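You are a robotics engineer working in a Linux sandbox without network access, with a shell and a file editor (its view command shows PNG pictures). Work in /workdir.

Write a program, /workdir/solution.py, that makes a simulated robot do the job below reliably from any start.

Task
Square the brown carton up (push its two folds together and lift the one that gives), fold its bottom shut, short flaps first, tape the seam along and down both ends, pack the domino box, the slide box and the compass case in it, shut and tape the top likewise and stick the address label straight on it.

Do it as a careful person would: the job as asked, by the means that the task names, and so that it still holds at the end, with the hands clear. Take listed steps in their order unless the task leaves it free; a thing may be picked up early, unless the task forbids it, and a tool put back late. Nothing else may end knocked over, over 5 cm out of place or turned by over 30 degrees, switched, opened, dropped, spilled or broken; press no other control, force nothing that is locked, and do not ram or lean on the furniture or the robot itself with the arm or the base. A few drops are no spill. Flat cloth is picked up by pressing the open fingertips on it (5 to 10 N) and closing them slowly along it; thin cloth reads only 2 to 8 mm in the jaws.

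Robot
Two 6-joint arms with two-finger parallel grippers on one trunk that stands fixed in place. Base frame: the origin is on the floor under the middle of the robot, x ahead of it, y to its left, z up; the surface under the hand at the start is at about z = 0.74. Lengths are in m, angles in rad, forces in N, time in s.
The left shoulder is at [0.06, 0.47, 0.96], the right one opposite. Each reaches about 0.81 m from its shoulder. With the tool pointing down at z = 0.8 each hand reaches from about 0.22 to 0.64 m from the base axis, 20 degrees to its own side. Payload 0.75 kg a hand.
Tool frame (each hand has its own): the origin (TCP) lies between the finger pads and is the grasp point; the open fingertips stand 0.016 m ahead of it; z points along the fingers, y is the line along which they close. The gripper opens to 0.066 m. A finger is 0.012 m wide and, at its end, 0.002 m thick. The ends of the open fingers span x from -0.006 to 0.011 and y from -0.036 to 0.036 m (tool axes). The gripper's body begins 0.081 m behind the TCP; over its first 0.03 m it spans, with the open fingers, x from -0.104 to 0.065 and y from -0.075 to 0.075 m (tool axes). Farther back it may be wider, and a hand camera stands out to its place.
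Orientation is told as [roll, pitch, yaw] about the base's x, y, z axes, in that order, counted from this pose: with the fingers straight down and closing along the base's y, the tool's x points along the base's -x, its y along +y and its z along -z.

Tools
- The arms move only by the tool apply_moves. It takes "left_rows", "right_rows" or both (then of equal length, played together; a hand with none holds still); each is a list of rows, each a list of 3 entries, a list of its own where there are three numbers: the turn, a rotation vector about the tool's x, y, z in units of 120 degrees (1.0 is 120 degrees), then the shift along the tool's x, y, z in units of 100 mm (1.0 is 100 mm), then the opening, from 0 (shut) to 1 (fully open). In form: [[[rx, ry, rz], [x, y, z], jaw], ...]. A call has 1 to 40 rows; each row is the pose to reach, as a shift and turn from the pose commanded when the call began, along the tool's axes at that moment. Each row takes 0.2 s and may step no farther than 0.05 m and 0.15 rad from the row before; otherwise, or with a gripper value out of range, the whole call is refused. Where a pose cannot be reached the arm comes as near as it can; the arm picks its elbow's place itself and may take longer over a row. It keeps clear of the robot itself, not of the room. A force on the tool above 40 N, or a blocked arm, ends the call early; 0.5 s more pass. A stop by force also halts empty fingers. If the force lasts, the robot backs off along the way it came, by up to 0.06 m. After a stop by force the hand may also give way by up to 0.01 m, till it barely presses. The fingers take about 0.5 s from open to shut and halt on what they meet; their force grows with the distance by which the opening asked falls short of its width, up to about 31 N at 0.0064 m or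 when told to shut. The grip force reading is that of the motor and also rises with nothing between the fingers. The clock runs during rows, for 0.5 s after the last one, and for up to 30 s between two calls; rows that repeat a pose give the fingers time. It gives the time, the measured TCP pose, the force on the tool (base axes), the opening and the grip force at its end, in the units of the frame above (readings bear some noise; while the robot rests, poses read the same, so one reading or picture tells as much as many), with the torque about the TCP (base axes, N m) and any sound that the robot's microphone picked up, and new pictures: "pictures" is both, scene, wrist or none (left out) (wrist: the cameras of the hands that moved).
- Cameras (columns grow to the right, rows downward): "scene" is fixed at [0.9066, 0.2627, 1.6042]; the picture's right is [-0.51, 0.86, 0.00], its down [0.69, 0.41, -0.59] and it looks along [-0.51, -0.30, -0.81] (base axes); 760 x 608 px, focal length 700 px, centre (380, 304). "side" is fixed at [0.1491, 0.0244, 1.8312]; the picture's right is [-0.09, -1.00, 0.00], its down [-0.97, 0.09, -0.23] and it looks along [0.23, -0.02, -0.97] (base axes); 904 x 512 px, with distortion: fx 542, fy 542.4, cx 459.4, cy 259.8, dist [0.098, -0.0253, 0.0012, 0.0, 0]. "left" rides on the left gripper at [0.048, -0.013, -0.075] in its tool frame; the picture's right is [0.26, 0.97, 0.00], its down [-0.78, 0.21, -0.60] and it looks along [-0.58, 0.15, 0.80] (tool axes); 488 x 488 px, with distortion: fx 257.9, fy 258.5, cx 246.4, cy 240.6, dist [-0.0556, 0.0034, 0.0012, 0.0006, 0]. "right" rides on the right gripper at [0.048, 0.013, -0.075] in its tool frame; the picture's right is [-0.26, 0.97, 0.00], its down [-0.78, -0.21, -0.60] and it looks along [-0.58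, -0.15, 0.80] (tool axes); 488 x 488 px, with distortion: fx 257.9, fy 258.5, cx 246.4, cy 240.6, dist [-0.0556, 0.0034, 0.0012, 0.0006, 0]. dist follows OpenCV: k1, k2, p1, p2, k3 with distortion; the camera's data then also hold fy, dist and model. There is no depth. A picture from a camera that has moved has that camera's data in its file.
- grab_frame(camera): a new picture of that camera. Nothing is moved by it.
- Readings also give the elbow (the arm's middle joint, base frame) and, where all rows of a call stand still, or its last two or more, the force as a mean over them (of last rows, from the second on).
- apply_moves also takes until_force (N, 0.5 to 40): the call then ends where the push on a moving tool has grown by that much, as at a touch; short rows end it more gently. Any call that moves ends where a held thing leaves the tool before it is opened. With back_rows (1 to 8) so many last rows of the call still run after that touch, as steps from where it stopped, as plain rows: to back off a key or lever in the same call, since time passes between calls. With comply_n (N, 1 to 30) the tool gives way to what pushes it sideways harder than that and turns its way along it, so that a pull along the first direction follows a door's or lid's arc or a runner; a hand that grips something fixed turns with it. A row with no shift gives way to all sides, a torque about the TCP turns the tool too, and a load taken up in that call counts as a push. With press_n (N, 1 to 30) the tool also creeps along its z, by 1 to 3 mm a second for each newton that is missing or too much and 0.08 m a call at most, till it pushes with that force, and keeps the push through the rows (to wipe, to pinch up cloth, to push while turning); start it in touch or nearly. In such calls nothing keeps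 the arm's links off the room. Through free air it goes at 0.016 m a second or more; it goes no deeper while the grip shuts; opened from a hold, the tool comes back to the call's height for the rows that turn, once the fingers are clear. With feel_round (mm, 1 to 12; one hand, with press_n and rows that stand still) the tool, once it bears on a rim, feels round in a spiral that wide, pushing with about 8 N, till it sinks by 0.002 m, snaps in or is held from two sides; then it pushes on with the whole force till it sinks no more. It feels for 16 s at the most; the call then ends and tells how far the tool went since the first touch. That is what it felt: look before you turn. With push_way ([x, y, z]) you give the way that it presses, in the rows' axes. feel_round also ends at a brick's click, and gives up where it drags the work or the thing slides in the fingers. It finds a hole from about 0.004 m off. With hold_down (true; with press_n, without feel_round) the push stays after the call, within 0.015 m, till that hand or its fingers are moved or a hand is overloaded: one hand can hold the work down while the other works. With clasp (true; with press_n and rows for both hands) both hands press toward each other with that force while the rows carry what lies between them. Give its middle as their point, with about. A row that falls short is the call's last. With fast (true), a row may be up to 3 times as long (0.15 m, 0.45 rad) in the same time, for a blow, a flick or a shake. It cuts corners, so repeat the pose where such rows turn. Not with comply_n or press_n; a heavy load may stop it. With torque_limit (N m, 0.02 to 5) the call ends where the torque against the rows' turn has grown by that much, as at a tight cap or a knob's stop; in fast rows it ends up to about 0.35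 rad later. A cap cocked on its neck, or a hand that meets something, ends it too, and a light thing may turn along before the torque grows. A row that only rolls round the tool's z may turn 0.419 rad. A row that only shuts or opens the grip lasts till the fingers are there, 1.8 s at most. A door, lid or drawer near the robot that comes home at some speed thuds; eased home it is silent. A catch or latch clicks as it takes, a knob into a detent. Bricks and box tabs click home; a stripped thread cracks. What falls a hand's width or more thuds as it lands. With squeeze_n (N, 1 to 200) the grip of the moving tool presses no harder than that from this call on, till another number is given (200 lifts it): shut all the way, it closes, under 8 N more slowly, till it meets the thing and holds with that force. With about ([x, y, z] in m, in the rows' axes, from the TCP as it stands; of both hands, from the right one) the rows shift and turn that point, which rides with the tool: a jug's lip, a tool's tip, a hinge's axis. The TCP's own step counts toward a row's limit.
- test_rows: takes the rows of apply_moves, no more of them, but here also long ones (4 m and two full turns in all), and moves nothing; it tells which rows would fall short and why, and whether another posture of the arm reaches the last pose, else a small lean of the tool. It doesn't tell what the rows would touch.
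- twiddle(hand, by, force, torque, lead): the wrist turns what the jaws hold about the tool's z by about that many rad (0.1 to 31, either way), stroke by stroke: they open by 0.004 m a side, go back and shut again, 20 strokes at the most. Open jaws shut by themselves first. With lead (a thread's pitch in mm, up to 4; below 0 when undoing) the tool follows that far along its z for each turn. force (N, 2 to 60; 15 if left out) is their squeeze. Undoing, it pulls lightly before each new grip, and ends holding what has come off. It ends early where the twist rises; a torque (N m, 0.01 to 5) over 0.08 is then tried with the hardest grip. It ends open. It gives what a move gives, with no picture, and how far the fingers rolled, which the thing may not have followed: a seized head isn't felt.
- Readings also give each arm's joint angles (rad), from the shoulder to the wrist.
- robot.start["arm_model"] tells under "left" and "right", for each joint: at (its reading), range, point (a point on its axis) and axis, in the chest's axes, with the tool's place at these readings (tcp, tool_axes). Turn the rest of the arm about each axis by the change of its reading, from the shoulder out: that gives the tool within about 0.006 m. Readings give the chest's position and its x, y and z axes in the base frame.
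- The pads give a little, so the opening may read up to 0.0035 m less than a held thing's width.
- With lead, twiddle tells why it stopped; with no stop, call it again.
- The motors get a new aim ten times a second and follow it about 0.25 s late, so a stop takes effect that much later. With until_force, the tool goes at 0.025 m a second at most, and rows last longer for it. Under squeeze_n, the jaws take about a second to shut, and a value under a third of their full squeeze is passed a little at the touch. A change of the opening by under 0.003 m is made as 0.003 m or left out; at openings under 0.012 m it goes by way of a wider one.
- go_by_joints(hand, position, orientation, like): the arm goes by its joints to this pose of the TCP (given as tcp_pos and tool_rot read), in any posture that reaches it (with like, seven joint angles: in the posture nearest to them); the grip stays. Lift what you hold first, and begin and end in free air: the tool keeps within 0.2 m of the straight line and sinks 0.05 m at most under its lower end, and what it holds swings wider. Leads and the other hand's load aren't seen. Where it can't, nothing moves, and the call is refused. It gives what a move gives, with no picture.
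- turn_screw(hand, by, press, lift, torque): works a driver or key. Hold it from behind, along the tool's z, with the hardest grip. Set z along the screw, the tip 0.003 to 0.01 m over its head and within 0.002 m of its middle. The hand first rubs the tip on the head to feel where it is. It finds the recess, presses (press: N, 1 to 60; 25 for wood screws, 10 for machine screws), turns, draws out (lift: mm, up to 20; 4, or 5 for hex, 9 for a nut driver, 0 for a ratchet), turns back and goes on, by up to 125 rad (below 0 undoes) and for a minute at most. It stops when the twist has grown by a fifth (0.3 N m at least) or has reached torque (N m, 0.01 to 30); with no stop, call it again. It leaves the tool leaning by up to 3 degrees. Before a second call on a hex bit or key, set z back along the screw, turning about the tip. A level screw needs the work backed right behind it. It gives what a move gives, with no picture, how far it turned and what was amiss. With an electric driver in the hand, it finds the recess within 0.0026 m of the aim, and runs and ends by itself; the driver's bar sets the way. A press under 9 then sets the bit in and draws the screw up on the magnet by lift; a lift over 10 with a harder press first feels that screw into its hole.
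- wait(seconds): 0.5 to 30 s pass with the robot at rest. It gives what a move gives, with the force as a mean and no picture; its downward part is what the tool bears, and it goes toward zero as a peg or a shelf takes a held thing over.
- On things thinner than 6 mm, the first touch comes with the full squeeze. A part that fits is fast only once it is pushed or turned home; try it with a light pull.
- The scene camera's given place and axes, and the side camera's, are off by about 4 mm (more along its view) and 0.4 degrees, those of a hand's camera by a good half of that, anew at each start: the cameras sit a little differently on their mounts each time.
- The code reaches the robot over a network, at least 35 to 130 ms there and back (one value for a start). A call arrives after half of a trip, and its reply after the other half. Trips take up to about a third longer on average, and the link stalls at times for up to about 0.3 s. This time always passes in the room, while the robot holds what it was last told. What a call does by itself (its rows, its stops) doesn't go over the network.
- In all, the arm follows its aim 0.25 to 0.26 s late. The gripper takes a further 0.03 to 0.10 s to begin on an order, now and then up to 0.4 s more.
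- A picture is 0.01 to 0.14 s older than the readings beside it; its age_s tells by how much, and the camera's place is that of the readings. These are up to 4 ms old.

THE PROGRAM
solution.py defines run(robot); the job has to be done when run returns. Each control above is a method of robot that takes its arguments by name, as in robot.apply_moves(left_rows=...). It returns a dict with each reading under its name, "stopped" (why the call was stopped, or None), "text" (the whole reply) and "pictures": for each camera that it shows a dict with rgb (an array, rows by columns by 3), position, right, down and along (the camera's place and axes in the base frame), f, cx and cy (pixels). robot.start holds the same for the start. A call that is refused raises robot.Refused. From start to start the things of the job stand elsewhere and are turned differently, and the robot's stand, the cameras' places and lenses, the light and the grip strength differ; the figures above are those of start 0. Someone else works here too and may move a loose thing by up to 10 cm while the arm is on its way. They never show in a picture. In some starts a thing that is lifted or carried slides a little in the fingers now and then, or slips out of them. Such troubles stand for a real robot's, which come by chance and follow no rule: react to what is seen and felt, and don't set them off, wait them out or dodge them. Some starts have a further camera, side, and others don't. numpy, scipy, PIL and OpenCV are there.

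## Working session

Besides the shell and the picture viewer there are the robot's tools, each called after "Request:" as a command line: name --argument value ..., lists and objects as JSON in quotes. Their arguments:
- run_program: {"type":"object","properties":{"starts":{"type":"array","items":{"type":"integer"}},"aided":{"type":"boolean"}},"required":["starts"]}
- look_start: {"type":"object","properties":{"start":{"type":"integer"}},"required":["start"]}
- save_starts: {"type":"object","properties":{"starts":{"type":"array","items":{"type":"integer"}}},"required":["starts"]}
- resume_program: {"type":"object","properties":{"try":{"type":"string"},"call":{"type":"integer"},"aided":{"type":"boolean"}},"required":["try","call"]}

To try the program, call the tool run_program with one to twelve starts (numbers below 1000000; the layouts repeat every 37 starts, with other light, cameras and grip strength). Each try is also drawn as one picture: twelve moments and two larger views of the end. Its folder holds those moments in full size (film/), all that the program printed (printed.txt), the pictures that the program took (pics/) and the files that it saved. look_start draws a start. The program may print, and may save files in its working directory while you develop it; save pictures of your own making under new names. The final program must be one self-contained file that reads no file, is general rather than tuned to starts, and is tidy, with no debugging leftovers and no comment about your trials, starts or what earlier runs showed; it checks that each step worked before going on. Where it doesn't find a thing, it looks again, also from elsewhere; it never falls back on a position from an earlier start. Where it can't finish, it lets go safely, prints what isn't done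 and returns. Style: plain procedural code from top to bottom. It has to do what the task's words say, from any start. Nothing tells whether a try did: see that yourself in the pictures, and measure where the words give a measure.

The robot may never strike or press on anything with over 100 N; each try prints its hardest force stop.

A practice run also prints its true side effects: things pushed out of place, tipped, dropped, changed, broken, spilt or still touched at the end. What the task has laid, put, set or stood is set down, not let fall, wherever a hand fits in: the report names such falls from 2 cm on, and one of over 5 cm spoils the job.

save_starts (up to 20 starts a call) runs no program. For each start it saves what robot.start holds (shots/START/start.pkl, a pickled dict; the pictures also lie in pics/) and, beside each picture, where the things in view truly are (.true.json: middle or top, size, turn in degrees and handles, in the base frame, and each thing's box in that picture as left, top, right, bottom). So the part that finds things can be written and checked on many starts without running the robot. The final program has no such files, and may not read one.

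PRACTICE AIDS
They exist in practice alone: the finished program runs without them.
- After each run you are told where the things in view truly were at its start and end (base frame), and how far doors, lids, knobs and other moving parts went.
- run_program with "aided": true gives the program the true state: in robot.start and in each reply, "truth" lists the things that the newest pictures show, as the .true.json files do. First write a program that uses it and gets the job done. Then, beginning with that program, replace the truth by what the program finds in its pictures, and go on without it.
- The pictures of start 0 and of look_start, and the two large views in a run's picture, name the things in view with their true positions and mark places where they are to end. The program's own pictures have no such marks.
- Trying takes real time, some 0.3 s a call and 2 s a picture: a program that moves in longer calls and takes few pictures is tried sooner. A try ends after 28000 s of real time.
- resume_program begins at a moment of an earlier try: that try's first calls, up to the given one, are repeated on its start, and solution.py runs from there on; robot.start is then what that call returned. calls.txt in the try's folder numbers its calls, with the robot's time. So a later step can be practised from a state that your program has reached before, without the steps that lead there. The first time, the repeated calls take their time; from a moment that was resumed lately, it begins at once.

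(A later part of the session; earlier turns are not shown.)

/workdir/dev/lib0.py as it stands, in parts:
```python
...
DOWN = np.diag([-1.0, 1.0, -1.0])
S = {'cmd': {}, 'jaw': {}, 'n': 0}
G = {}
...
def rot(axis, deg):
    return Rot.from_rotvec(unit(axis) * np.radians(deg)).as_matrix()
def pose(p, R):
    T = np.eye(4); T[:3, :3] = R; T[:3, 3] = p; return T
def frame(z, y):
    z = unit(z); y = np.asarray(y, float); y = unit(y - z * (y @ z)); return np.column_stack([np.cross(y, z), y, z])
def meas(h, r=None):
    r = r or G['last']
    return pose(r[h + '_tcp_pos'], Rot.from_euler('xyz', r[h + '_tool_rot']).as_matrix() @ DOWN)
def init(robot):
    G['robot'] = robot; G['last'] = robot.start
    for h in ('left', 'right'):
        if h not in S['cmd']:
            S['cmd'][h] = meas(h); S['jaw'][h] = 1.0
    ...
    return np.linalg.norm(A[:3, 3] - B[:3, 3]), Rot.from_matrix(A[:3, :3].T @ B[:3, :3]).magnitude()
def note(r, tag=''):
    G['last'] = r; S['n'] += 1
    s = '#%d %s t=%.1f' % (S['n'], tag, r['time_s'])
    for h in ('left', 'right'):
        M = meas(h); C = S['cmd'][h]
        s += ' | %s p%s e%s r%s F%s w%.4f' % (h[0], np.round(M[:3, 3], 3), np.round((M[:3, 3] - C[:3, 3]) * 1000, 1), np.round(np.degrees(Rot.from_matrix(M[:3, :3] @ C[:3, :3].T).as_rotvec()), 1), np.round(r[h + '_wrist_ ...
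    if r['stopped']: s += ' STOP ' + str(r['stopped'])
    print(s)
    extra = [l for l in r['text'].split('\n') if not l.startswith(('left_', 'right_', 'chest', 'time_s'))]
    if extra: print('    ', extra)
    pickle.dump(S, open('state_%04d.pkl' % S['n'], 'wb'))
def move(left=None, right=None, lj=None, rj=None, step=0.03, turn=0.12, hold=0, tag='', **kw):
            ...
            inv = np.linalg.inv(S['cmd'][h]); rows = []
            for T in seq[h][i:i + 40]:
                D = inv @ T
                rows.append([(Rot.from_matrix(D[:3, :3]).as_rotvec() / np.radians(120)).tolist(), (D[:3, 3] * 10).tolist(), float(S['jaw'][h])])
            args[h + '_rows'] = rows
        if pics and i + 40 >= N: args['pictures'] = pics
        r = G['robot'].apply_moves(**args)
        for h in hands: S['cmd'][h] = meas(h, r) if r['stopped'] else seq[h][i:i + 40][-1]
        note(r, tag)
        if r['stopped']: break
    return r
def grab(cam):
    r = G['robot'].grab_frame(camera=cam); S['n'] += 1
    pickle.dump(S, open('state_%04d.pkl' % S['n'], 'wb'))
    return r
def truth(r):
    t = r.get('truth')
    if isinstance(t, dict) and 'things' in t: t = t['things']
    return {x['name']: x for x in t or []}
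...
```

```bash
cd /workdir/runs/004_start0; ls . pics film; cat calls.txt | cut -c1-300; head -c 1500 printed.txt
cat > /workdir/dev/mont.py <<'E'
import sys, cv2, numpy as np, os
def mont(files, out, cols=3, w=620, crop=None):
    ims=[]
    for f in files:
        im=cv2.imread(f)
        if crop: im=im[crop[1]:crop[3],crop[0]:crop[2]]
        s=w/im.shape[1]
        im=cv2.resize(im,None,fx=s,fy=s,interpolation=cv2.INTER_CUBIC if s>1 else cv2.INTER_AREA)[:, :w]
        if im.shape[1]<w: im=cv2.copyMakeBorder(im,0,0,0,w-im.shape[1],0)
        cv2.putText(im,os.path.basename(f)[:-4],(5,18),0,0.6,(0,255,0),2); ims.append(im)
    rows=[]
    for i in range(0,len(ims),cols):
        r=ims[i:i+cols]; H=max(x.shape[0] for x in r)
        r=[cv2.copyMakeBorder(x,0,H-x.shape[0],0,0,0) for x in r]+[np.zeros((H,w,3),np.uint8)]*(cols-len(r))
        rows.append(np.hstack(r))
    cv2.imwrite(out,np.vstack(rows),[cv2.IMWRITE_JPEG_QUALITY,90])
if __name__=='__main__':
    a=sys.argv[1:]; crop=None
    if a[2].startswith('c='): crop=list(map(int,a.pop(2)[2:].split(',')))
    mont(a[2:],'/workdir/tmp/v.jpg',int(a[0]),int(a[1]),crop)
E
python3 /workdir/dev/mont.py 3 600 pics/00[1-5]_right.png pics/002_left.png
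```

```text
.:
calls.txt
film
film.png
pics
printed.txt
solution.py
state_0001.pkl
state_0002.pkl
state_0003.pkl
state_0004.pkl
state_0005.pkl
state_0006.pkl

film:
00_0s.png
01_0s.png
02_8s.png
03_8s.png
04_8s.png
05_8s.png
06_17s.png
07_17s.png
08_17s.png
09_17s.png
10_17s.png
11_17s.png

pics:
000_left.json
000_left.png
000_right.json
000_right.png
000_scene.json
000_scene.png
000_side.json
000_side.png
001_left.json
001_left.png
001_right.json
001_right.png
002_left.json
002_left.png
002_right.json
002_right.png
003_left.json
003_left.png
003_right.json
003_right.png
005_left.json
005_left.png
005_right.json
005_right.png
006_left.json
006_left.png
006_right.json
006_right.png
008_side.json
008_side.png
1 2.6 s apply_moves
2 4.6 s apply_moves
3 8.4 s apply_moves
4 10.8 s apply_moves
5 17.2 s apply_moves
6 17.3 s grab_frame
[{'name': 'brown carton', 'centre': [0.463, 0.032, 0.742], 'size': [0.22, 0.096, 0.004], 'yaw': -105.0, 'tilt': 0, 'foot_top_z': [0.74, 0.743]}, {'name': 'domino box', 'centre': [0.446, 0.289, 0.758], 'size': [0.125, 0.052, 0.036], 'yaw': -109.0, 'tilt': 0, 'foot_top_z': [0.74, 0.776]}, {'name': 'brown carton inside', 'top': [0.422, 0.043, 0.818], 'size': [0.208, 0.138], 'yaw': -105.0}, {'name': 'slide box', 'centre': [0.312, 0.182, 0.758], 'size': [0.1, 0.055, 0.036], 'yaw': -107.0, 'tilt': 0, 'foot_top_z': [0.74, 0.776]}, {'name': 'compass case', 'centre': [0.447, -0.521, 0.755], 'size': [0.07, 0.056, 0.03], 'yaw': -160.0, 'tilt': 0, 'foot_top_z': [0.74, 0.77]}, {'name': 'address label', 'centre': [0.557, 0.266, 0.815], 'size': [0.062, 0.095, 0.0], 'yaw': -120.0, 'tilt': 0, 'foot_top_z': [0.814, 0.816]}, {'name': 'brown carton back wall', 'centre': [0.424, -0.113, 0.751], 'moves': 'turns', 'axis': [-0.97, 0.25, 0.0], 'pivot': [0.397, -0.219, 0.749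], 'now': 178.0, 'shut_open': [90.0, 0.0]}, {'name': 'brown carton back bottom flap', 'centre': [0.341, -0.091, 0.751], 'handles': [[0.303, -0.118, 0.751]], 'moves': 'turns', 'axis': [-0.25, -0.97, 0.0], 'pivot': [0.378, -0.101, 0.751], 'now': 0.0, 'shut_open': [90.0, 0.0]}, {'name': 'brown carton back top flap', 'centre': [0.508, -0.135, 0.751], 'handles': [[0.537, -0.142, 0.751]], 'moves': 'turns', 'axis': [0.25, 0.97, 0.0], 'pivot': [0.471, -0.125, 0.751], 'now': 0.0, 'shut_open': [90.0, 0.0]}, {'name': 'brown carton left bottom
```

View /workdir/tmp/v.jpg

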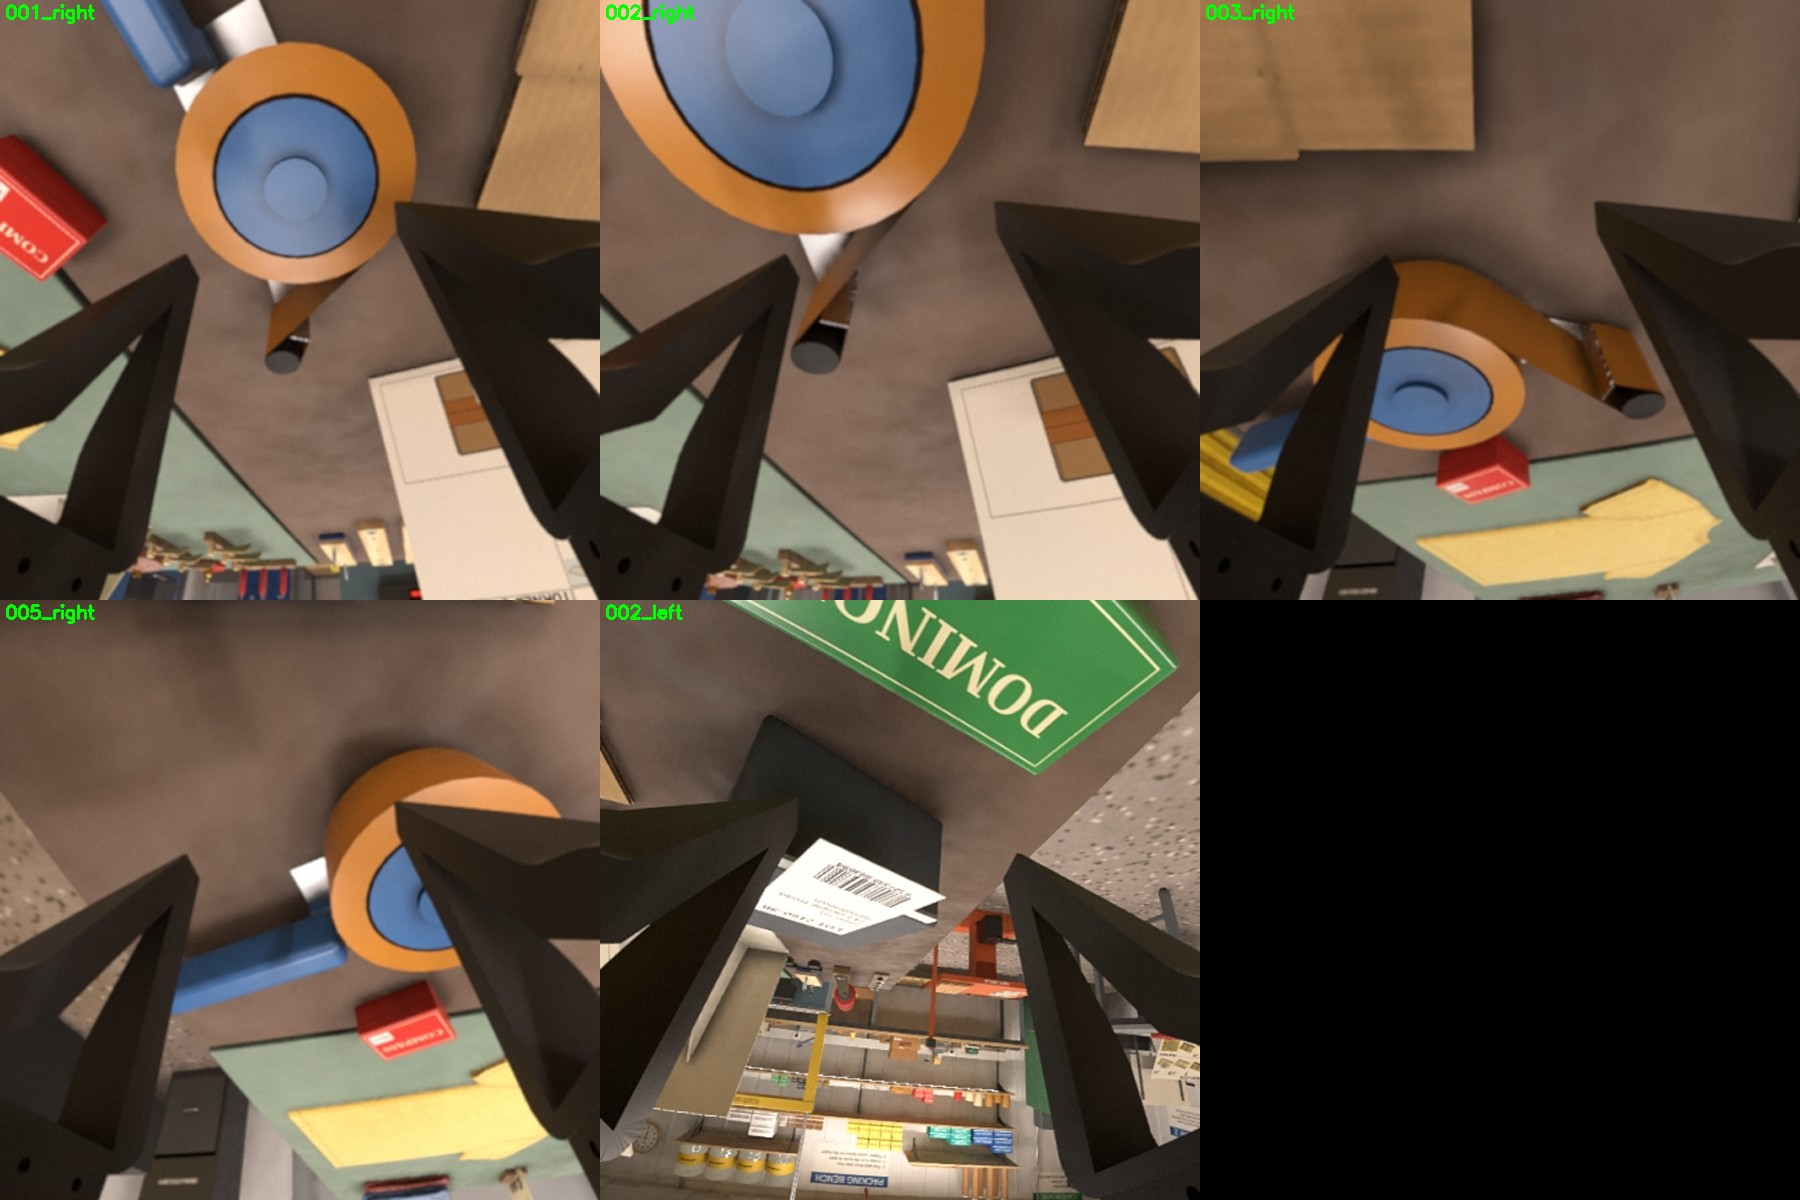

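```bash
cd /workdir/dev; cat > vis.py <<'E'
import numpy as np, cv2, json, os, pickle
np.set_printoptions(precision=4, suppress=True, linewidth=200)
def load(path):
    path=path[:-4] if path.endswith('.png') else path
    c=json.load(open(path+'.json')); c['rgb']=cv2.imread(path+'.png')[:,:,::-1].copy()
    for k in ('position','right','down','along'): c[k]=np.array(c[k],float)
    return c
def project(c,P):
    P=np.asarray(P,float); q=(P-c['position'])@np.column_stack([c['right'],c['down'],c['along']])
    z=np.maximum(q[...,2],1e-4); x=q[...,0]/z; y=q[...,1]/z
    if c.get('dist') is not None:
        k1,k2,p1,p2,k3=c['dist']; r=np.minimum(x*x+y*y,4); g=1+r*(k1+r*(k2+r*k3))
        x,y=x*g+2*p1*x*y+p2*(r+2*x*x), y*g+p1*(r+2*y*y)+2*p2*x*y
    return np.stack([c['cx']+c['f']*x,c['cy']+c.get('fy',c['f'])*y],-1)
def ray(c,uv):
    K=np.array([[c['f'],0,c['cx']],[0,c.get('fy',c['f']),c['cy']],[0,0,1]])
    uv=np.asarray(uv,float)
    xy=cv2.undistortPoints(uv.reshape(-1,1,2),K,np.array(c.get('dist',np.zeros(5)),float)).reshape(uv.shape)
    return xy[...,:1]*c['right']+xy[...,1:]*c['down']+c['along']
def onz(c,uv,z):
    d=ray(c,uv); return c['position']+d*((z-c['position'][2])/d[...,2:])
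def rect(c,o,ex,ey,xr,yr,res=0.0005,grid=0.01):
    xs=np.arange(xr[0],xr[1],res); ys=np.arange(yr[1],yr[0],-res)
    P=np.array(o)+xs[None,:,None]*np.array(ex)+ys[:,None,None]*np.array(ey)
    uv=project(c,P).astype(np.float32)
    im=cv2.remap(c['rgb'],uv[...,0],uv[...,1],cv2.INTER_CUBIC)[:,:,::-1].copy()
    if grid:
        for x in np.arange(np.ceil(xr[0]/grid),xr[1]/grid):
            for y in np.arange(np.ceil(yr[0]/grid),yr[1]/grid):
                p=(int(round((x*grid-xr[0])/res)),int(round((yr[1]-y*grid)/res)))
                big=x%5==0 and y%5==0
                cv2.circle(im,p,2 if big else 1,(255,255,0) if big else (0,255,0),-1)
                if big: cv2.putText(im,'%d,%d'%(round(x*grid*1000),round(y*grid*1000)),p,0,0.35,(255,255,0),1)
    return im
def things(s):
    T={}
    for c in ['scene','side','left','right']:
        f=f'/workdir/shots/{s}/pics/000_{c}.true.json'
        if os.path.exists(f):
            for t in json.load(open(f))['things']: T[t['name']]=t
    return T
E
python3 - <<'E'
from vis import *
ims=[]
for s,cam,z in [(7,'side',0.795),(1,'side',0.795),(0,'scene',0.795),(4,'scene',0.795),(0,'scene',0.742),(4,'scene',0.742)]:
    T=things(s)['blue tape gun']; a=np.radians(T['yaw']); ex=[np.cos(a),np.sin(a),0]; ey=[-np.sin(a),np.cos(a),0]
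    ims.append(rect(load(f'../shots/{s}/pics/000_{cam}'),[*T['centre'][:2],z],ex,ey,(-0.17,0.17),(-0.08,0.08),0.0004))
    h=np.array(T['handles'][0])-T['centre']; print(h@ex,h@ey)
cv2.imwrite('../tmp/a.png',np.vstack([np.hstack(ims[i:i+2]) for i in (0,2,4)]))
E
```

```text
-0.09337827988109525 -0.01704396803704609
-0.09355192805876217 -0.018028775790058273
-0.09306150698157346 -0.017565759827532335
-0.09275373072921439 -0.0166956711698687
-0.09306150698157346 -0.017565759827532335
-0.09275373072921439 -0.0166956711698687
```

View /workdir/tmp/a.png

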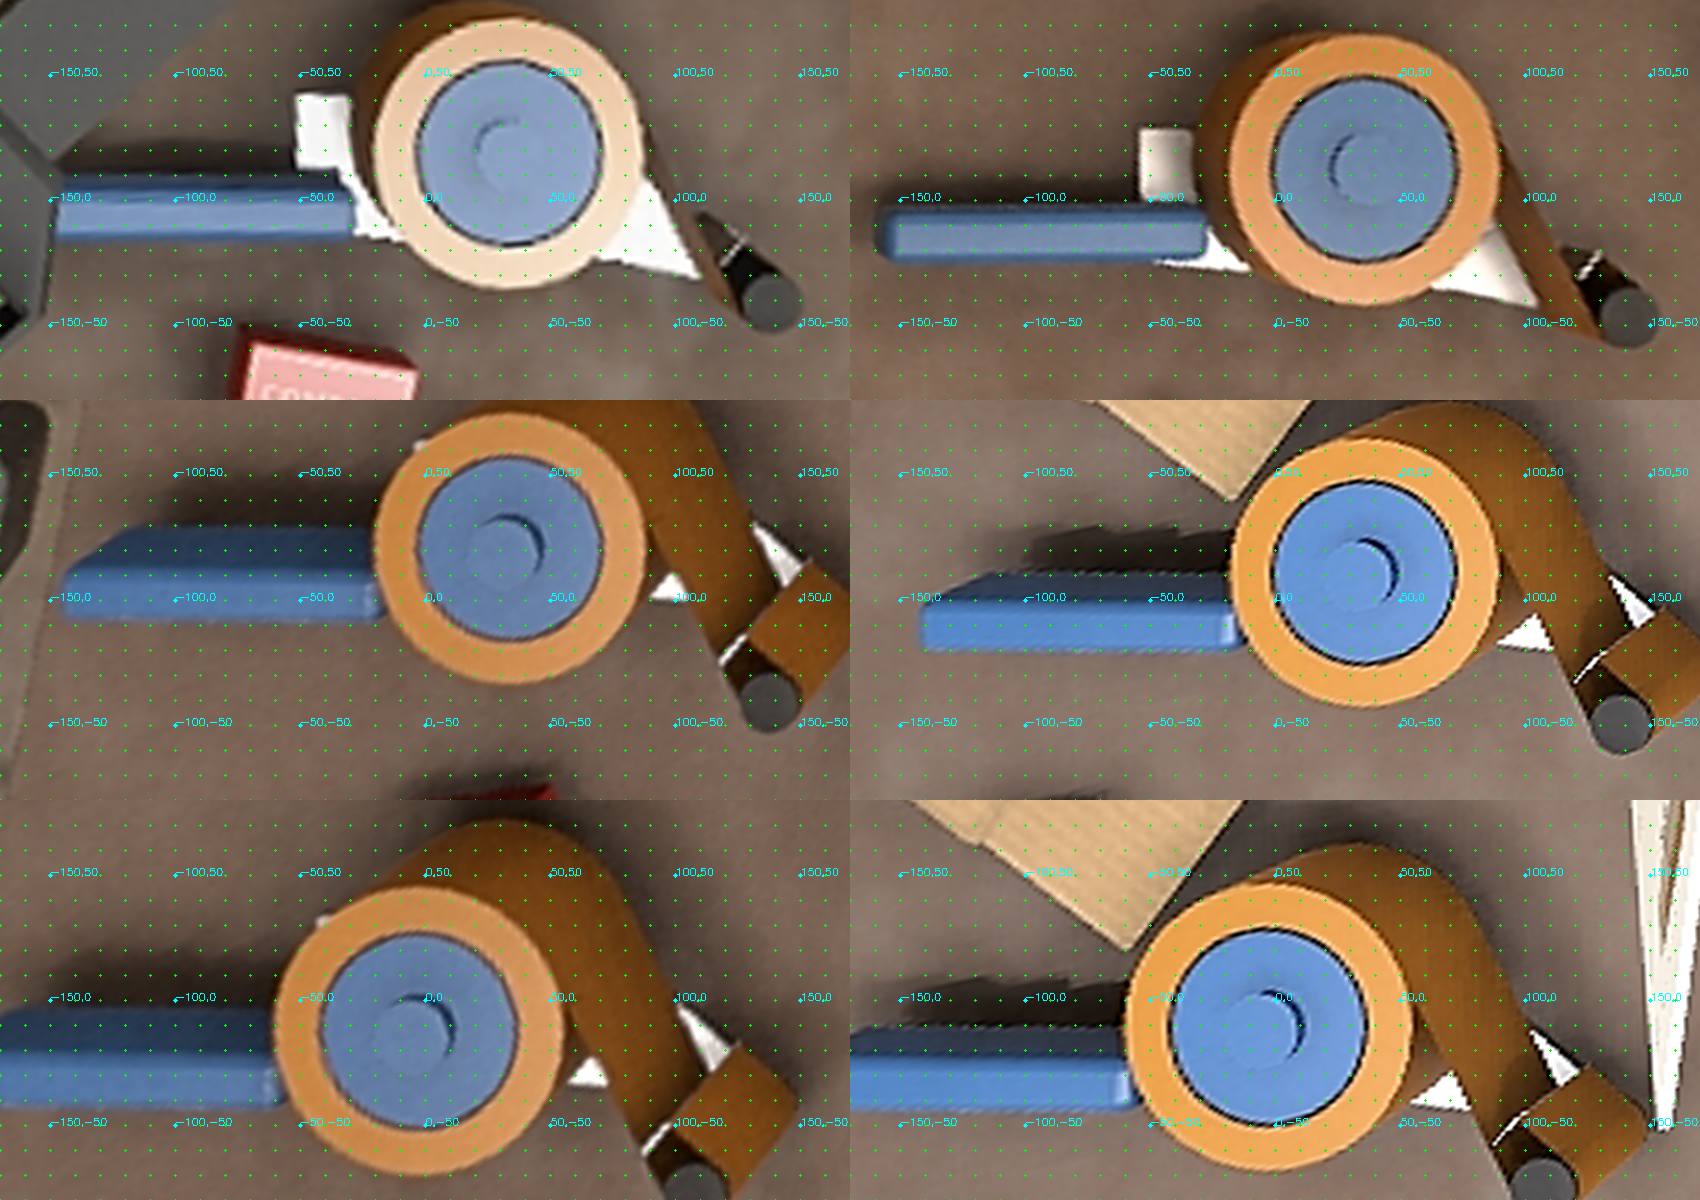

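```bash
cd /workdir/dev; python3 - <<'E'
from vis import *
from scipy.spatial.transform import Rotation as Rot
for s in (0,5,9):
  m=pickle.load(open(f'../shots/{s}/start.pkl','rb'))['arm_model']
  for h in m:
    a=m[h]; P=np.array(a['point']); A=np.array(a['axis']); tcp=np.array(a['tcp']); R=np.array(a['tool_axes']).T
    # back to zero configuration
    for j in range(7):
        if j==2: continue
        Q=Rot.from_rotvec(-A[j]/np.linalg.norm(A[j])*a['at'][j]).as_matrix(); o=P[j].copy()
        P[j+1:]=(P[j+1:]-o)@Q.T+o; A[j+1:]=A[j+1:]@Q.T; tcp=Q@(tcp-o)+o; R=Q@R
    print(s,h); 
    if s==0: print(np.hstack([P,A]))
    print(tcp,R.ravel())
E
cat >> lib0.py <<'E'
def show(r, *names):
    T = truth(r)
    for n, t in T.items():
        if any(k in n for k in names): print('     T', {a: b for a, b in t.items() if a not in ('shut_open', 'moves', 'box')})
E
cat > e2.py <<'E'
def run(robot):
    init(robot)
    g=truth(robot.start)['blue tape gun']; Rg=rot([0,0,1],g['yaw']); Gp=pose(g['centre'],Rg)
    move(left=pose([0.35,0.35,1.0],DOWN))
    P=Gp@pose([-0.055,-0.017,0],DOWN)
    P[2,3]=0.85
    r=move(right=P, hold=2, pictures='wrist')
    P=P.copy(); P[2,3]=0.768
    r=move(right=P, hold=2, step=0.015, pictures='wrist')
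    r=move(rj=0, hold=4, pictures='wrist'); show(r,'gun')
    P=P.copy(); P[2,3]=0.87
    r=move(right=P, hold=2, step=0.01, pictures='both'); show(r,'gun')
    P=P.copy(); P[2,3]=1.05
    r=move(right=P, hold=2, step=0.02, pictures='wrist'); show(r,'gun')
    for th in (0,-40,-80,30):
        P=pose([0.40,-0.2,1.08],rot([0,0,1],45)@rot([1,0,0],th)@frame([1,0,0],[0,1,0])@rot([0,0,1],180)@np.eye(3))
        if P[2,0]<0 and th==0: print('flip')
        r=move(right=P, hold=2, pictures='wrist'); show(r,'gun')
        print(r['right_ft_torque'], r['right_mean force'], r['right_joint angles'])
    grab('scene')
E
python3 - <<'E'
exec(open('lib0.py').read())
print(frame([1,0,0],[0,1,0])@rot([0,0,1],180))
E
cat lib0.py e2.py > ../solution.py
```

```text
0 left
[[ 0.06    0.47   -0.048   0.      0.     -1.    ]
 [ 0.06    0.47    0.      0.0001  1.      0.    ]
 [ 0.06    0.47    0.      0.      0.      0.    ]
 [ 0.1195  0.47    0.3     0.0001  1.      0.    ]
 [ 0.1194  0.47    0.5     0.0001 -0.     -1.    ]
 [ 0.1194  0.47    0.6     0.      1.0001 -0.0001]
 [ 0.1194  0.47    0.7047  0.0002 -0.     -1.    ]]
[0.1193 0.4701 0.7997] [ 1.      0.0008 -0.001  -0.0009  1.      0.      0.001  -0.0001  1.    ]
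0 right
[[ 0.06   -0.47   -0.0481  0.      0.      1.    ]
 [ 0.06   -0.47    0.     -0.0001  1.      0.    ]
 [ 0.06   -0.47    0.      0.      0.      0.    ]
 [ 0.1195 -0.47    0.3    -0.0001  1.     -0.    ]
 [ 0.1195 -0.47    0.4999  0.0002 -0.      1.    ]
 [ 0.1195 -0.47    0.6    -0.0001  1.      0.    ]
 [ 0.1195 -0.47    0.7047  0.0001 -0.      1.    ]]
[ 0.1194 -0.47    0.7997] [ 1.     -0.0009 -0.0007  0.0009  1.     -0.      0.0006 -0.      1.    ]
5 left
[0.1195 0.4699 0.7997] [ 1.      0.0008 -0.0007 -0.0008  1.     -0.0001  0.0007  0.0001  1.    ]
5 right
[ 0.1194 -0.47    0.7997] [ 1.     -0.0008 -0.0008  0.0008  1.      0.      0.0008 -0.0001  1.    ]
9 left
[0.1196 0.47   0.7997] [ 1.      0.0007 -0.0007 -0.0007  1.      0.0001  0.0007  0.      1.    ]
9 right
[ 0.1194 -0.47    0.7999] [ 1.     -0.0007 -0.0008  0.0008  1.     -0.      0.0007  0.0001  1.    ]
[[ 0.  0.  1.]
 [ 0. -1.  0.]
 [ 1.  0.  0.]]
```

```bash
cd /workdir/dev; cat >> lib0.py <<'E'
SIDE = {'left': -1.0, 'right': 1.0}
LIM = np.array([[-3.054, 3.054], [-1.815, 1.222], [0.035, 3.107], [-3.054, 3.054], [-1.833, 2.199], [-3.054, 3.054]])
def ik(h, T):
    s = SIDE[h]; R = T[:3, :3]
    w = T[:3, 3] - 0.1997 * R[:, 2] - [0.06, -0.47 * s, 0.96]
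    a = np.arctan2(w[1], w[0]); r = np.hypot(w[0], w[1]); d = np.linalg.norm(w)
    L1, L2, off = np.hypot(0.3, 0.0595), 0.3, np.arctan2(0.0595, 0.3)
    c = (d * d - L1 * L1 - L2 * L2) / (2 * L1 * L2)
    if abs(c) > 1: return []
    e = np.arccos(c); q2 = np.arctan2(r, w[2]) - np.arctan2(L2 * np.sin(e), L1 + L2 * c) - off; q3 = e + off
    M = (rot([0, 0, 1], np.degrees(a)) @ rot([0, 1, 0], np.degrees(q2 + q3))).T @ R
    b = np.arccos(np.clip(M[2, 2], -1, 1)); out = []
    for k in (1, -1):
        out.append(np.array([s * a, q2, q3, s * np.arctan2(k * M[1, 2], k * M[0, 2]), k * b, s * np.arctan2(k * M[2, 1], -k * M[2, 0])]))
    return out
def margin(q): return np.min(np.minimum(q - LIM[:, 0], LIM[:, 1] - q))
def joints(h, r=None): return np.delete((r or G['last'])[h + '_joint angles'], 2)
def goj(h, T, like=None):
    kw = {} if like is None else {'like': np.insert(like, 2, 0).tolist()}
    r = G['robot'].go_by_joints(hand=h, position=T[:3, 3].tolist(), orientation=Rot.from_matrix(T[:3, :3] @ DOWN).as_euler('xyz').tolist(), **kw)
    S['cmd'][h] = meas(h, r) if r['stopped'] else T; note(r, 'goj'); return r
E
python3 - <<'E'
exec(open('lib0.py').read())
print(ik('right',pose([0.4618, -0.3502, 0.8658],DOWN)))
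print(ik('left',pose([0.3752, 0.1818, 0.9924],DOWN)))
for yaw in (0,20,45,70,90):
  for th in (15,0,-30,-65):
    P=pose([0.40,-0.1,1.06],rot([0,0,1],yaw)@rot([1,0,0],th)@frame([1,0,0],[0,-1,0]))
    print(yaw,th,[np.round(q,2) for q in ik('right',P)])
E
cat > e2.py <<'E'
def run(robot):
    init(robot)
    g=truth(robot.start)['blue tape gun']; Rg=rot([0,0,1],g['yaw']); Gp=pose(g['centre'],Rg)
    move(left=pose([0.35,0.35,1.0],DOWN))
    P=Gp@pose([-0.055,-0.017,0],DOWN)
    P[2,3]=0.85
    r=move(right=P, hold=2, pictures='wrist')
    P=P.copy(); P[2,3]=0.768
    r=move(right=P, hold=2, step=0.015, pictures='wrist')
    r=move(rj=0, hold=4, pictures='wrist'); show(r,'gun')
    P=P.copy(); P[2,3]=0.87
    r=move(right=P, hold=2, step=0.01, pictures='both'); show(r,'gun')
    P=P.copy(); P[2,3]=1.0
    r=move(right=P, hold=2, step=0.02, pictures='wrist'); show(r,'gun')
    for th in (0,45,90,135):
        P=pose([0.42,-0.15,1.05],rot([0,0,1],45)@rot([1,0,0],th)@frame([1,0,0],[0,1,0]))
        r=move(right=P, hold=2, pictures='wrist'); show(r,'gun')
        print(r['right_ft_torque'], r['right_mean force'], r['right_joint angles'])
    grab('scene')
E
cat lib0.py e2.py > ../solution.py
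```

```text
[array([0.2898, 0.3618, 1.7481, 0.    , 1.0317, 0.2898]), array([ 0.2898,  0.3618,  1.7481, -3.1416, -1.0317, -2.8518])]
[array([ 0.7407,  0.2447,  1.4751, -0.    ,  1.4218,  0.7407]), array([ 0.7407,  0.2447,  1.4751,  3.1416, -1.4218, -2.4009])]
0 15 [array([ 1.21,  0.31,  1.86, -1.78,  1.27, -0.68]), array([ 1.21,  0.31,  1.86,  1.36, -1.27,  2.46])]
0 0 [array([ 1.21,  0.31,  1.86, -1.78,  1.27, -0.94]), array([ 1.21,  0.31,  1.86,  1.36, -1.27,  2.2 ])]
0 -30 [array([ 1.21,  0.31,  1.86, -1.78,  1.27, -1.47]), array([ 1.21,  0.31,  1.86,  1.36, -1.27,  1.67])]
0 -65 [array([ 1.21,  0.31,  1.86, -1.78,  1.27, -2.08]), array([ 1.21,  0.31,  1.86,  1.36, -1.27,  1.06])]
20 15 [array([ 1.1 ,  0.15,  2.1 , -2.16,  0.97, -0.45]), array([ 1.1 ,  0.15,  2.1 ,  0.98, -0.97,  2.7 ])]
20 0 [array([ 1.1 ,  0.15,  2.1 , -2.16,  0.97, -0.71]), array([ 1.1 ,  0.15,  2.1 ,  0.98, -0.97,  2.43])]
20 -30 [array([ 1.1 ,  0.15,  2.1 , -2.16,  0.97, -1.23]), array([ 1.1 ,  0.15,  2.1 ,  0.98, -0.97,  1.91])]
20 -65 [array([ 1.1 ,  0.15,  2.1 , -2.16,  0.97, -1.84]), array([ 1.1 ,  0.15,  2.1 ,  0.98, -0.97,  1.3 ])]
45 15 [array([ 0.86,  0.06,  2.23, -3.03,  0.72,  0.18]), array([ 0.86,  0.06,  2.23,  0.11, -0.72, -2.96])]
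45 0 [array([ 0.86,  0.06,  2.23, -3.03,  0.72, -0.08]), array([ 0.86,  0.06,  2.23,  0.11, -0.72,  3.06])]
45 -30 [array([ 0.86,  0.06,  2.23, -3.03,  0.72, -0.6 ]), array([ 0.86,  0.06,  2.23,  0.11, -0.72,  2.54])]
45 -65 [array([ 0.86,  0.06,  2.23, -3.03,  0.72, -1.22]), array([ 0.86,  0.06,  2.23,  0.11, -0.72,  1.93])]
70 15 [array([0.59, 0.12, 2.14, 2.29, 0.9 , 0.88]), array([ 0.59,  0.12,  2.14, -0.85, -0.9 , -2.26])]
70 0 [array([0.59, 0.12, 2.14, 2.29, 0.9 , 0.62]), array([ 0.59,  0.12,  2.14, -0.85, -0.9 , -2.52])]
70 -30 [array([0.59, 0.12, 2.14, 2.29, 0.9 , 0.1 ]), array([ 0.59,  0.12,  2.14, -0.85, -0.9 , -3.04])]
70 -65 [array([ 0.59,  0.12,  2.14,  2.29,  0.9 , -0.51]), array([ 0.59,  0.12,  2.14, -0.85, -0.9 ,  2.63])]
90 15 [array([0.46, 0.26, 1.92, 1.85, 1.2 , 1.16]), array([ 0.46,  0.26,  1.92, -1.29, -1.2 , -1.98])]
90 0 [array([0.46, 0.26, 1.92, 1.85, 1.2 , 0.9 ]), array([ 0.46,  0.26,  1.92, -1.29, -1.2 , -2.24])]
90 -30 [array([0.46, 0.26, 1.92, 1.85, 1.2 , 0.37]), array([ 0.46,  0.26,  1.92, -1.29, -1.2 , -2.77])]
90 -65 [array([ 0.46,  0.26,  1.92,  1.85,  1.2 , -0.24]), array([ 0.46,  0.26,  1.92, -1.29, -1.2 ,  2.91])]
```

Request:
run_program --starts '[0]' --aided true

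```text
start 0: the program crashed; ended at 17 s after 7 calls; force stops 0; side effects: lot gun is still touched; lot gun does not stay where it was left; picture: runs/005_start0/film.png
truly, at the start (base frame, m): brown carton middle [0.463, 0.032, 0.742], turned -105.0 degrees; domino box middle [0.446, 0.289, 0.758], turned -109.0 degrees; brown carton inside top [0.422, 0.043, 0.818], turned -105.0 degrees; slide box middle [0.312, 0.182, 0.758], turned -107.0 degrees; compass case middle [0.447, -0.521, 0.755], turned -160.0 degrees; address label middle [0.557, 0.266, 0.815], turned -120.0 degrees; brown carton back wall middle [0.424, -0.113, 0.751], turned to 178.0 degrees (shut 90.0, open 0.0); brown carton back bottom flap middle [0.341, -0.091, 0.751], turned to 0.0 degrees (shut 90.0, open 0.0); brown carton back top flap middle [0.508, -0.135, 0.751], turned to 0.0 degrees (shut 90.0, open 0.0); brown carton left bottom flap middle [0.392, 0.087, 0.748], turned to 0.0 degrees (shut 90.0, open 0.0); brown carton front bottom flap middle [0.379, 0.054, 0.742], turned to 0.0 degrees (shut 90.0, open 0.0); brown carton left wall middle [0.471, 0.066, 0.748], turned to 2.0 degrees (shut 90.0, open 0.0); blue tape gun middle [0.427, -0.365, 0.769], turned 11.0 degrees; label feeder middle [0.588, 0.248, 0.777], turned -120.0 degrees; brown carton front top flap middle [0.546, 0.01, 0.742], turned to 0.0 degrees (shut 90.0, open 0.0); brown carton left top flap middle [0.551, 0.045, 0.748], turned to 0.0 degrees (shut 90.0, open 0.0)
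truly, at the end (base frame, m): brown carton middle [0.463, 0.032, 0.742], turned -105.0 degrees; domino box middle [0.446, 0.289, 0.758], turned -109.0 degrees; brown carton inside top [0.422, 0.043, 0.818], turned -105.0 degrees; slide box middle [0.312, 0.182, 0.758], turned -107.0 degrees; compass case middle [0.447, -0.521, 0.755], turned -160.0 degrees; address label middle [0.557, 0.266, 0.815], turned -120.0 degrees; blue tape gun middle [0.436, -0.177, 1.058], turned 35.0 degrees; brown carton back wall middle [0.424, -0.113, 0.751], turned to 178.0 degrees (shut 90.0, open 0.0); brown carton back top flap middle [0.508, -0.135, 0.751], turned to 0.0 degrees (shut 90.0, open 0.0); brown carton back bottom flap middle [0.341, -0.091, 0.751], turned to 0.0 degrees (shut 90.0, open 0.0); label feeder middle [0.588, 0.248, 0.777], turned -120.0 degrees; brown carton left bottom flap middle [0.392, 0.087, 0.748], turned to 0.0 degrees (shut 90.0, open 0.0); brown carton front bottom flap middle [0.379, 0.054, 0.742], turned to 0.0 degrees (shut 90.0, open 0.0); brown carton left wall middle [0.471, 0.066, 0.748], turned to 2.0 degrees (shut 90.0, open 0.0); brown carton front top flap middle [0.546, 0.01, 0.742], turned to 0.0 degrees (shut 90.0, open 0.0); leaflet middle [0.747, -0.111, 0.873], turned -83.0 degrees
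truly, parts that move: brown carton back wall turns from 90 (shut) to 0 (open) degrees: 178 at the start, 178 to 178 on the way, 178 at the end; brown carton back bottom flap turns from 90 (shut) to 0 (open) degrees: 0 at the start, 0 to 0 on the way, 0 at the end; brown carton back top flap turns from 90 (shut) to 0 (open) degrees: 0 at the start, 0 to 0 on the way, 0 at the end; brown carton left bottom flap turns from 90 (shut) to 0 (open) degrees: 0 at the start, 0 to 0 on the way, 0 at the end; brown carton front bottom flap turns from 90 (shut) to 0 (open) degrees: 0 at the start, 0 to 0 on the way, 0 at the end; brown carton left wall turns from 90 (shut) to 0 (open) degrees: 2 at the start, 2 to 2 on the way, 2 at the end; brown carton front top flap turns from 90 (shut) to 0 (open) degrees: 0 at the start, 0 to 0 on the way, 0 at the end; brown carton left top flap turns from 90 (shut) to 0 (open) degrees: 0 at the start, 0 to 0 on the way, 0 at the end
0.5 1.7] w0.0660
     ["right joints allow a turn about the tool's z of: [2.967, -2.967]"]
#4  t=8.7 | l p[0.35  0.35  0.996] e[-0.2 -0.5 -3.7] r[-0.   0.3  0.1] F[ 2.7 -1.8  0.2] w0.0660 | r p[ 0.381 -0.389  0.771] e[4.9 3.  2.6] r[ 0.9 -0.6 -0.5] F[2. 0. 6.] w0.0219
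     ["right joints allow a turn about the tool's z of: [2.967, -2.967]"]
     T {'name': 'blue tape gun', 'centre': [0.427, -0.362, 0.769], 'size': [0.307, 0.125, 0.058], 'yaw': 10.0, 'tilt': 0, 'foot_top_z': [0.74, 0.798], 'handles': [[0.338, -0.395, 0.769]]}
#5  t=11.9 | l p[0.35  0.35  0.996] e[-0.4 -0.5 -3.7] r[-0.   0.3  0.1] F[ 1.8 -1.  -0.3] w0.0660 | r p[ 0.369 -0.392  0.86 ] e[-7.6  0.2 -9.9] r[ 0.3  1.7 -0.1] F[ 1.1 -0.3 -7.2] w0.0216
     ["right joints allow a turn about the tool's z of: [2.967, -2.967]"]
     T {'name': 'blue tape gun', 'centre': [0.414, -0.364, 0.841], 'size': [0.307, 0.125, 0.058], 'yaw': 12.0, 'tilt': 19, 'foot_top_z': [0.764, 0.918], 'handles': [[0.331, -0.4, 0.871]]}
#6  t=14.3 | l p[0.35  0.35  0.996] e[-0.5 -0.4 -3.6] r[-0.   0.3  0.1] F[ 1.9 -1.4  0.4] w0.0660 | r p[ 0.373 -0.392  0.99 ] e[ -3.5  -0.  -10. ] r[0.2 1.7 0.1] F[ 0.5  0.  -6.4] w0.0216
     ["right joints allow a turn about the tool's z of: [2.967, -2.967]"]
     T {'name': 'blue tape gun', 'centre': [0.411, -0.368, 0.95], 'size': [0.307, 0.125, 0.058], 'yaw': 11.0, 'tilt': 42, 'foot_top_z': [0.825, 1.076], 'handles': [[0.346, -0.398, 1.013]]}
#7  t=17.2 | l p[0.35  0.35  0.996] e[-0.3 -0.3 -3.5] r[-0.1  0.3  0.1] F[ 0.9 -0.4  0.3] w0.0660 | r p[ 0.404 -0.223  1.037] e[-16.  -73.2 -12.8] r[-14.2  24.9  -7.7] F[ 0.8 -1.1 -2.9] w0.0216
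     ["right hand out of reach, approached as far as the arm can: row 10 (row 10: the arm can't take that pose from this posture; short by 0.008 m and 0.052 rad)", "right joints allow a turn about the tool's z of: [4.538, -1.92]"]
     T {'name': 'blue tape gun', 'centre': [0.436, -0.177, 1.058], 'size': [0.307, 0.125, 0.058], 'yaw': 35.0, 'tilt': 21, 'foot_top_z': [0.973, 1.143], 'handles': [[0.374, -0.24, 1.024]]}
Traceback (most recent call last):
  File "solution.py", line 126, in run
    print(r['right_ft_torque'], r['right_mean force'], r['right_joint angles'])
                                ~^^^^^^^^^^^^^^^^^^^^
KeyError: 'right_mean force'
```

```bash
cd /workdir/runs/005_start0; ls pics/*.png; python3 /workdir/dev/mont.py 3 600 $(ls pics/*_right.png | sed -n 3,7p) pics/00[1-9]_scene.png
```

```text
pics/000_left.png
pics/000_right.png
pics/000_scene.png
pics/000_side.png
pics/002_right.png
pics/003_right.png
pics/005_right.png
pics/006_right.png
pics/006_scene.png
pics/007_right.png
pics/008_right.png
```

View /workdir/tmp/v.jpg

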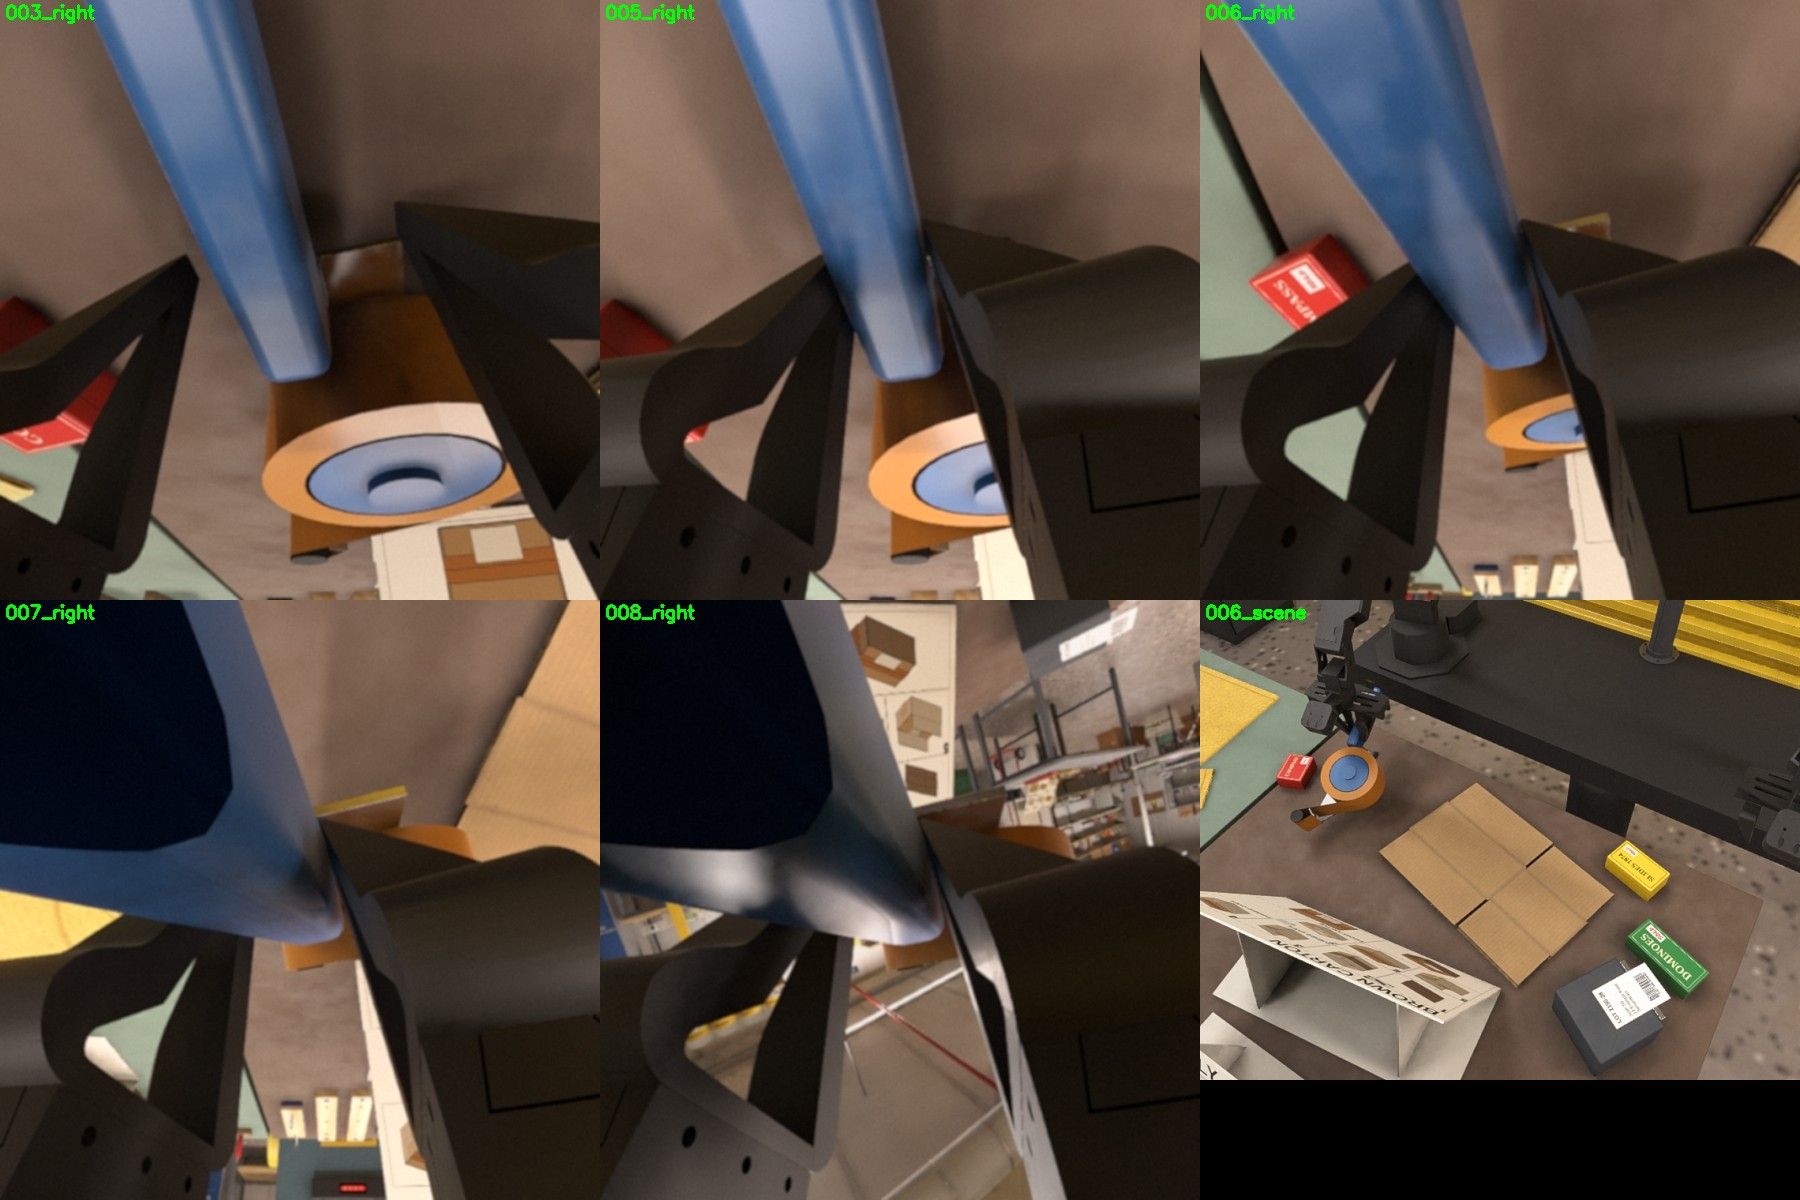

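```bash
cd /workdir/dev; python3 - <<'E'
s=open('lib0.py').read()
s=s.replace("""    s = '#%d %s t=%.1f' % (S['n'], tag, r['time_s'])
    for h in ('left', 'right'):
""","""    s = '#%d %s t=%.1f' % (S['n'], tag, r['time_s'])
    for h in hands:
""").replace("def note(r, tag=''):","def note(r, tag='', hands=('left', 'right')):").replace("note(r, tag)\n","note(r, tag, hands)\n").replace("note(r, 'goj')","note(r, 'goj', [h])")
s=s.replace("if not l.startswith(('left_', 'right_', 'chest', 'time_s'))]","if not l.startswith(('left_', 'right_', 'chest', 'time_s', 'left joints', 'right joints'))]")
s=s.replace("""        if any(k in n for k in names): print('     T', {a: b for a, b in t.items() if a not in ('shut_open', 'moves', 'box')})
""","""        if any(k in n for k in names) and 'now' not in t and 'centre' in t: print('     T', n, t['centre'], 'yaw', t['yaw'], 'tilt', t['tilt'], t['foot_top_z'], t.get('handles', ''))
    if 'carton' in names: print('     A', ' '.join('%s=%d' % (''.join(w[0] if w not in ('back',) else 'K' for w in n.split()[2:]), t['now']) for n, t in sorted(T.items()) if 'now' in t))
""")
s+='''
def shift(T, d):
    T = T.copy(); T[:3, 3] += d; return T
def tip(p, R):
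    return pose(np.array(p) - 0.016 * R[:, 2], R)
Z = np.array([0, 0, 1.0])
'''
open('lib0.py','w').write(s)
E
cat > e3.py <<'E'
def run(robot):
    init(robot)
    c=truth(robot.start)['brown carton']; a=np.radians(c['yaw']); u=np.array([np.cos(a),np.sin(a),0]); v=np.cross(Z,u)
    o=np.array([*c['centre'][:2],0.74]); A=o-0.11*u; B=o+0.11*u; C=B+0.15*u
    tl,tr=np.radians(30),np.radians(25)
    RL=frame(u*np.sin(tl)-Z*np.cos(tl), -v); RR=frame(-u*np.sin(tr)-Z*np.cos(tr), v)
    print(RL[:,0],RR[:,0])
    move(left=tip(A-0.015*u+0.15*Z,RL), right=tip(C+0.015*u+0.15*Z,RR), lj=0.7, rj=0.7)
    r=move(left=tip(A-0.015*u+0.02*Z,RL), right=tip(C+0.015*u+0.02*Z,RR), hold=1, pictures='wrist')
    r=move(left=tip(A-0.015*u-0.003*Z,RL), right=tip(C+0.015*u-0.003*Z,RR), step=0.005, hold=2, pictures='both'); show(r,'carton')
    r=move(left=tip(A+0.005*u-0.002*Z,RL), right=tip(C-0.012*u-0.00*Z,RR), step=0.005, hold=2, pictures='both'); show(r,'carton')
    for al in (8,16,30,45,60,75,90,100,110):
        t=np.radians(al); P=B+0.15*(u*np.cos(t)+Z*np.sin(t))-0.012*u*max(0,1-al/45)-Z*0.03*min(1,al/45)
        r=move(right=tip(P,RR), step=0.008, pictures='scene' if al in (30,90,110) else None)
        show(grab('side'),'carton')
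    r=move(right=shift(S['cmd']['right'],0.1*u), step=0.01, hold=3, pictures='scene'); show(r,'carton')
    r=move(left=shift(S['cmd']['left'],-0.03*u+0.01*Z), step=0.01, hold=20, pictures='scene'); show(r,'carton')
E
cat lib0.py e3.py > ../solution.py
```

```text
(no output)
```

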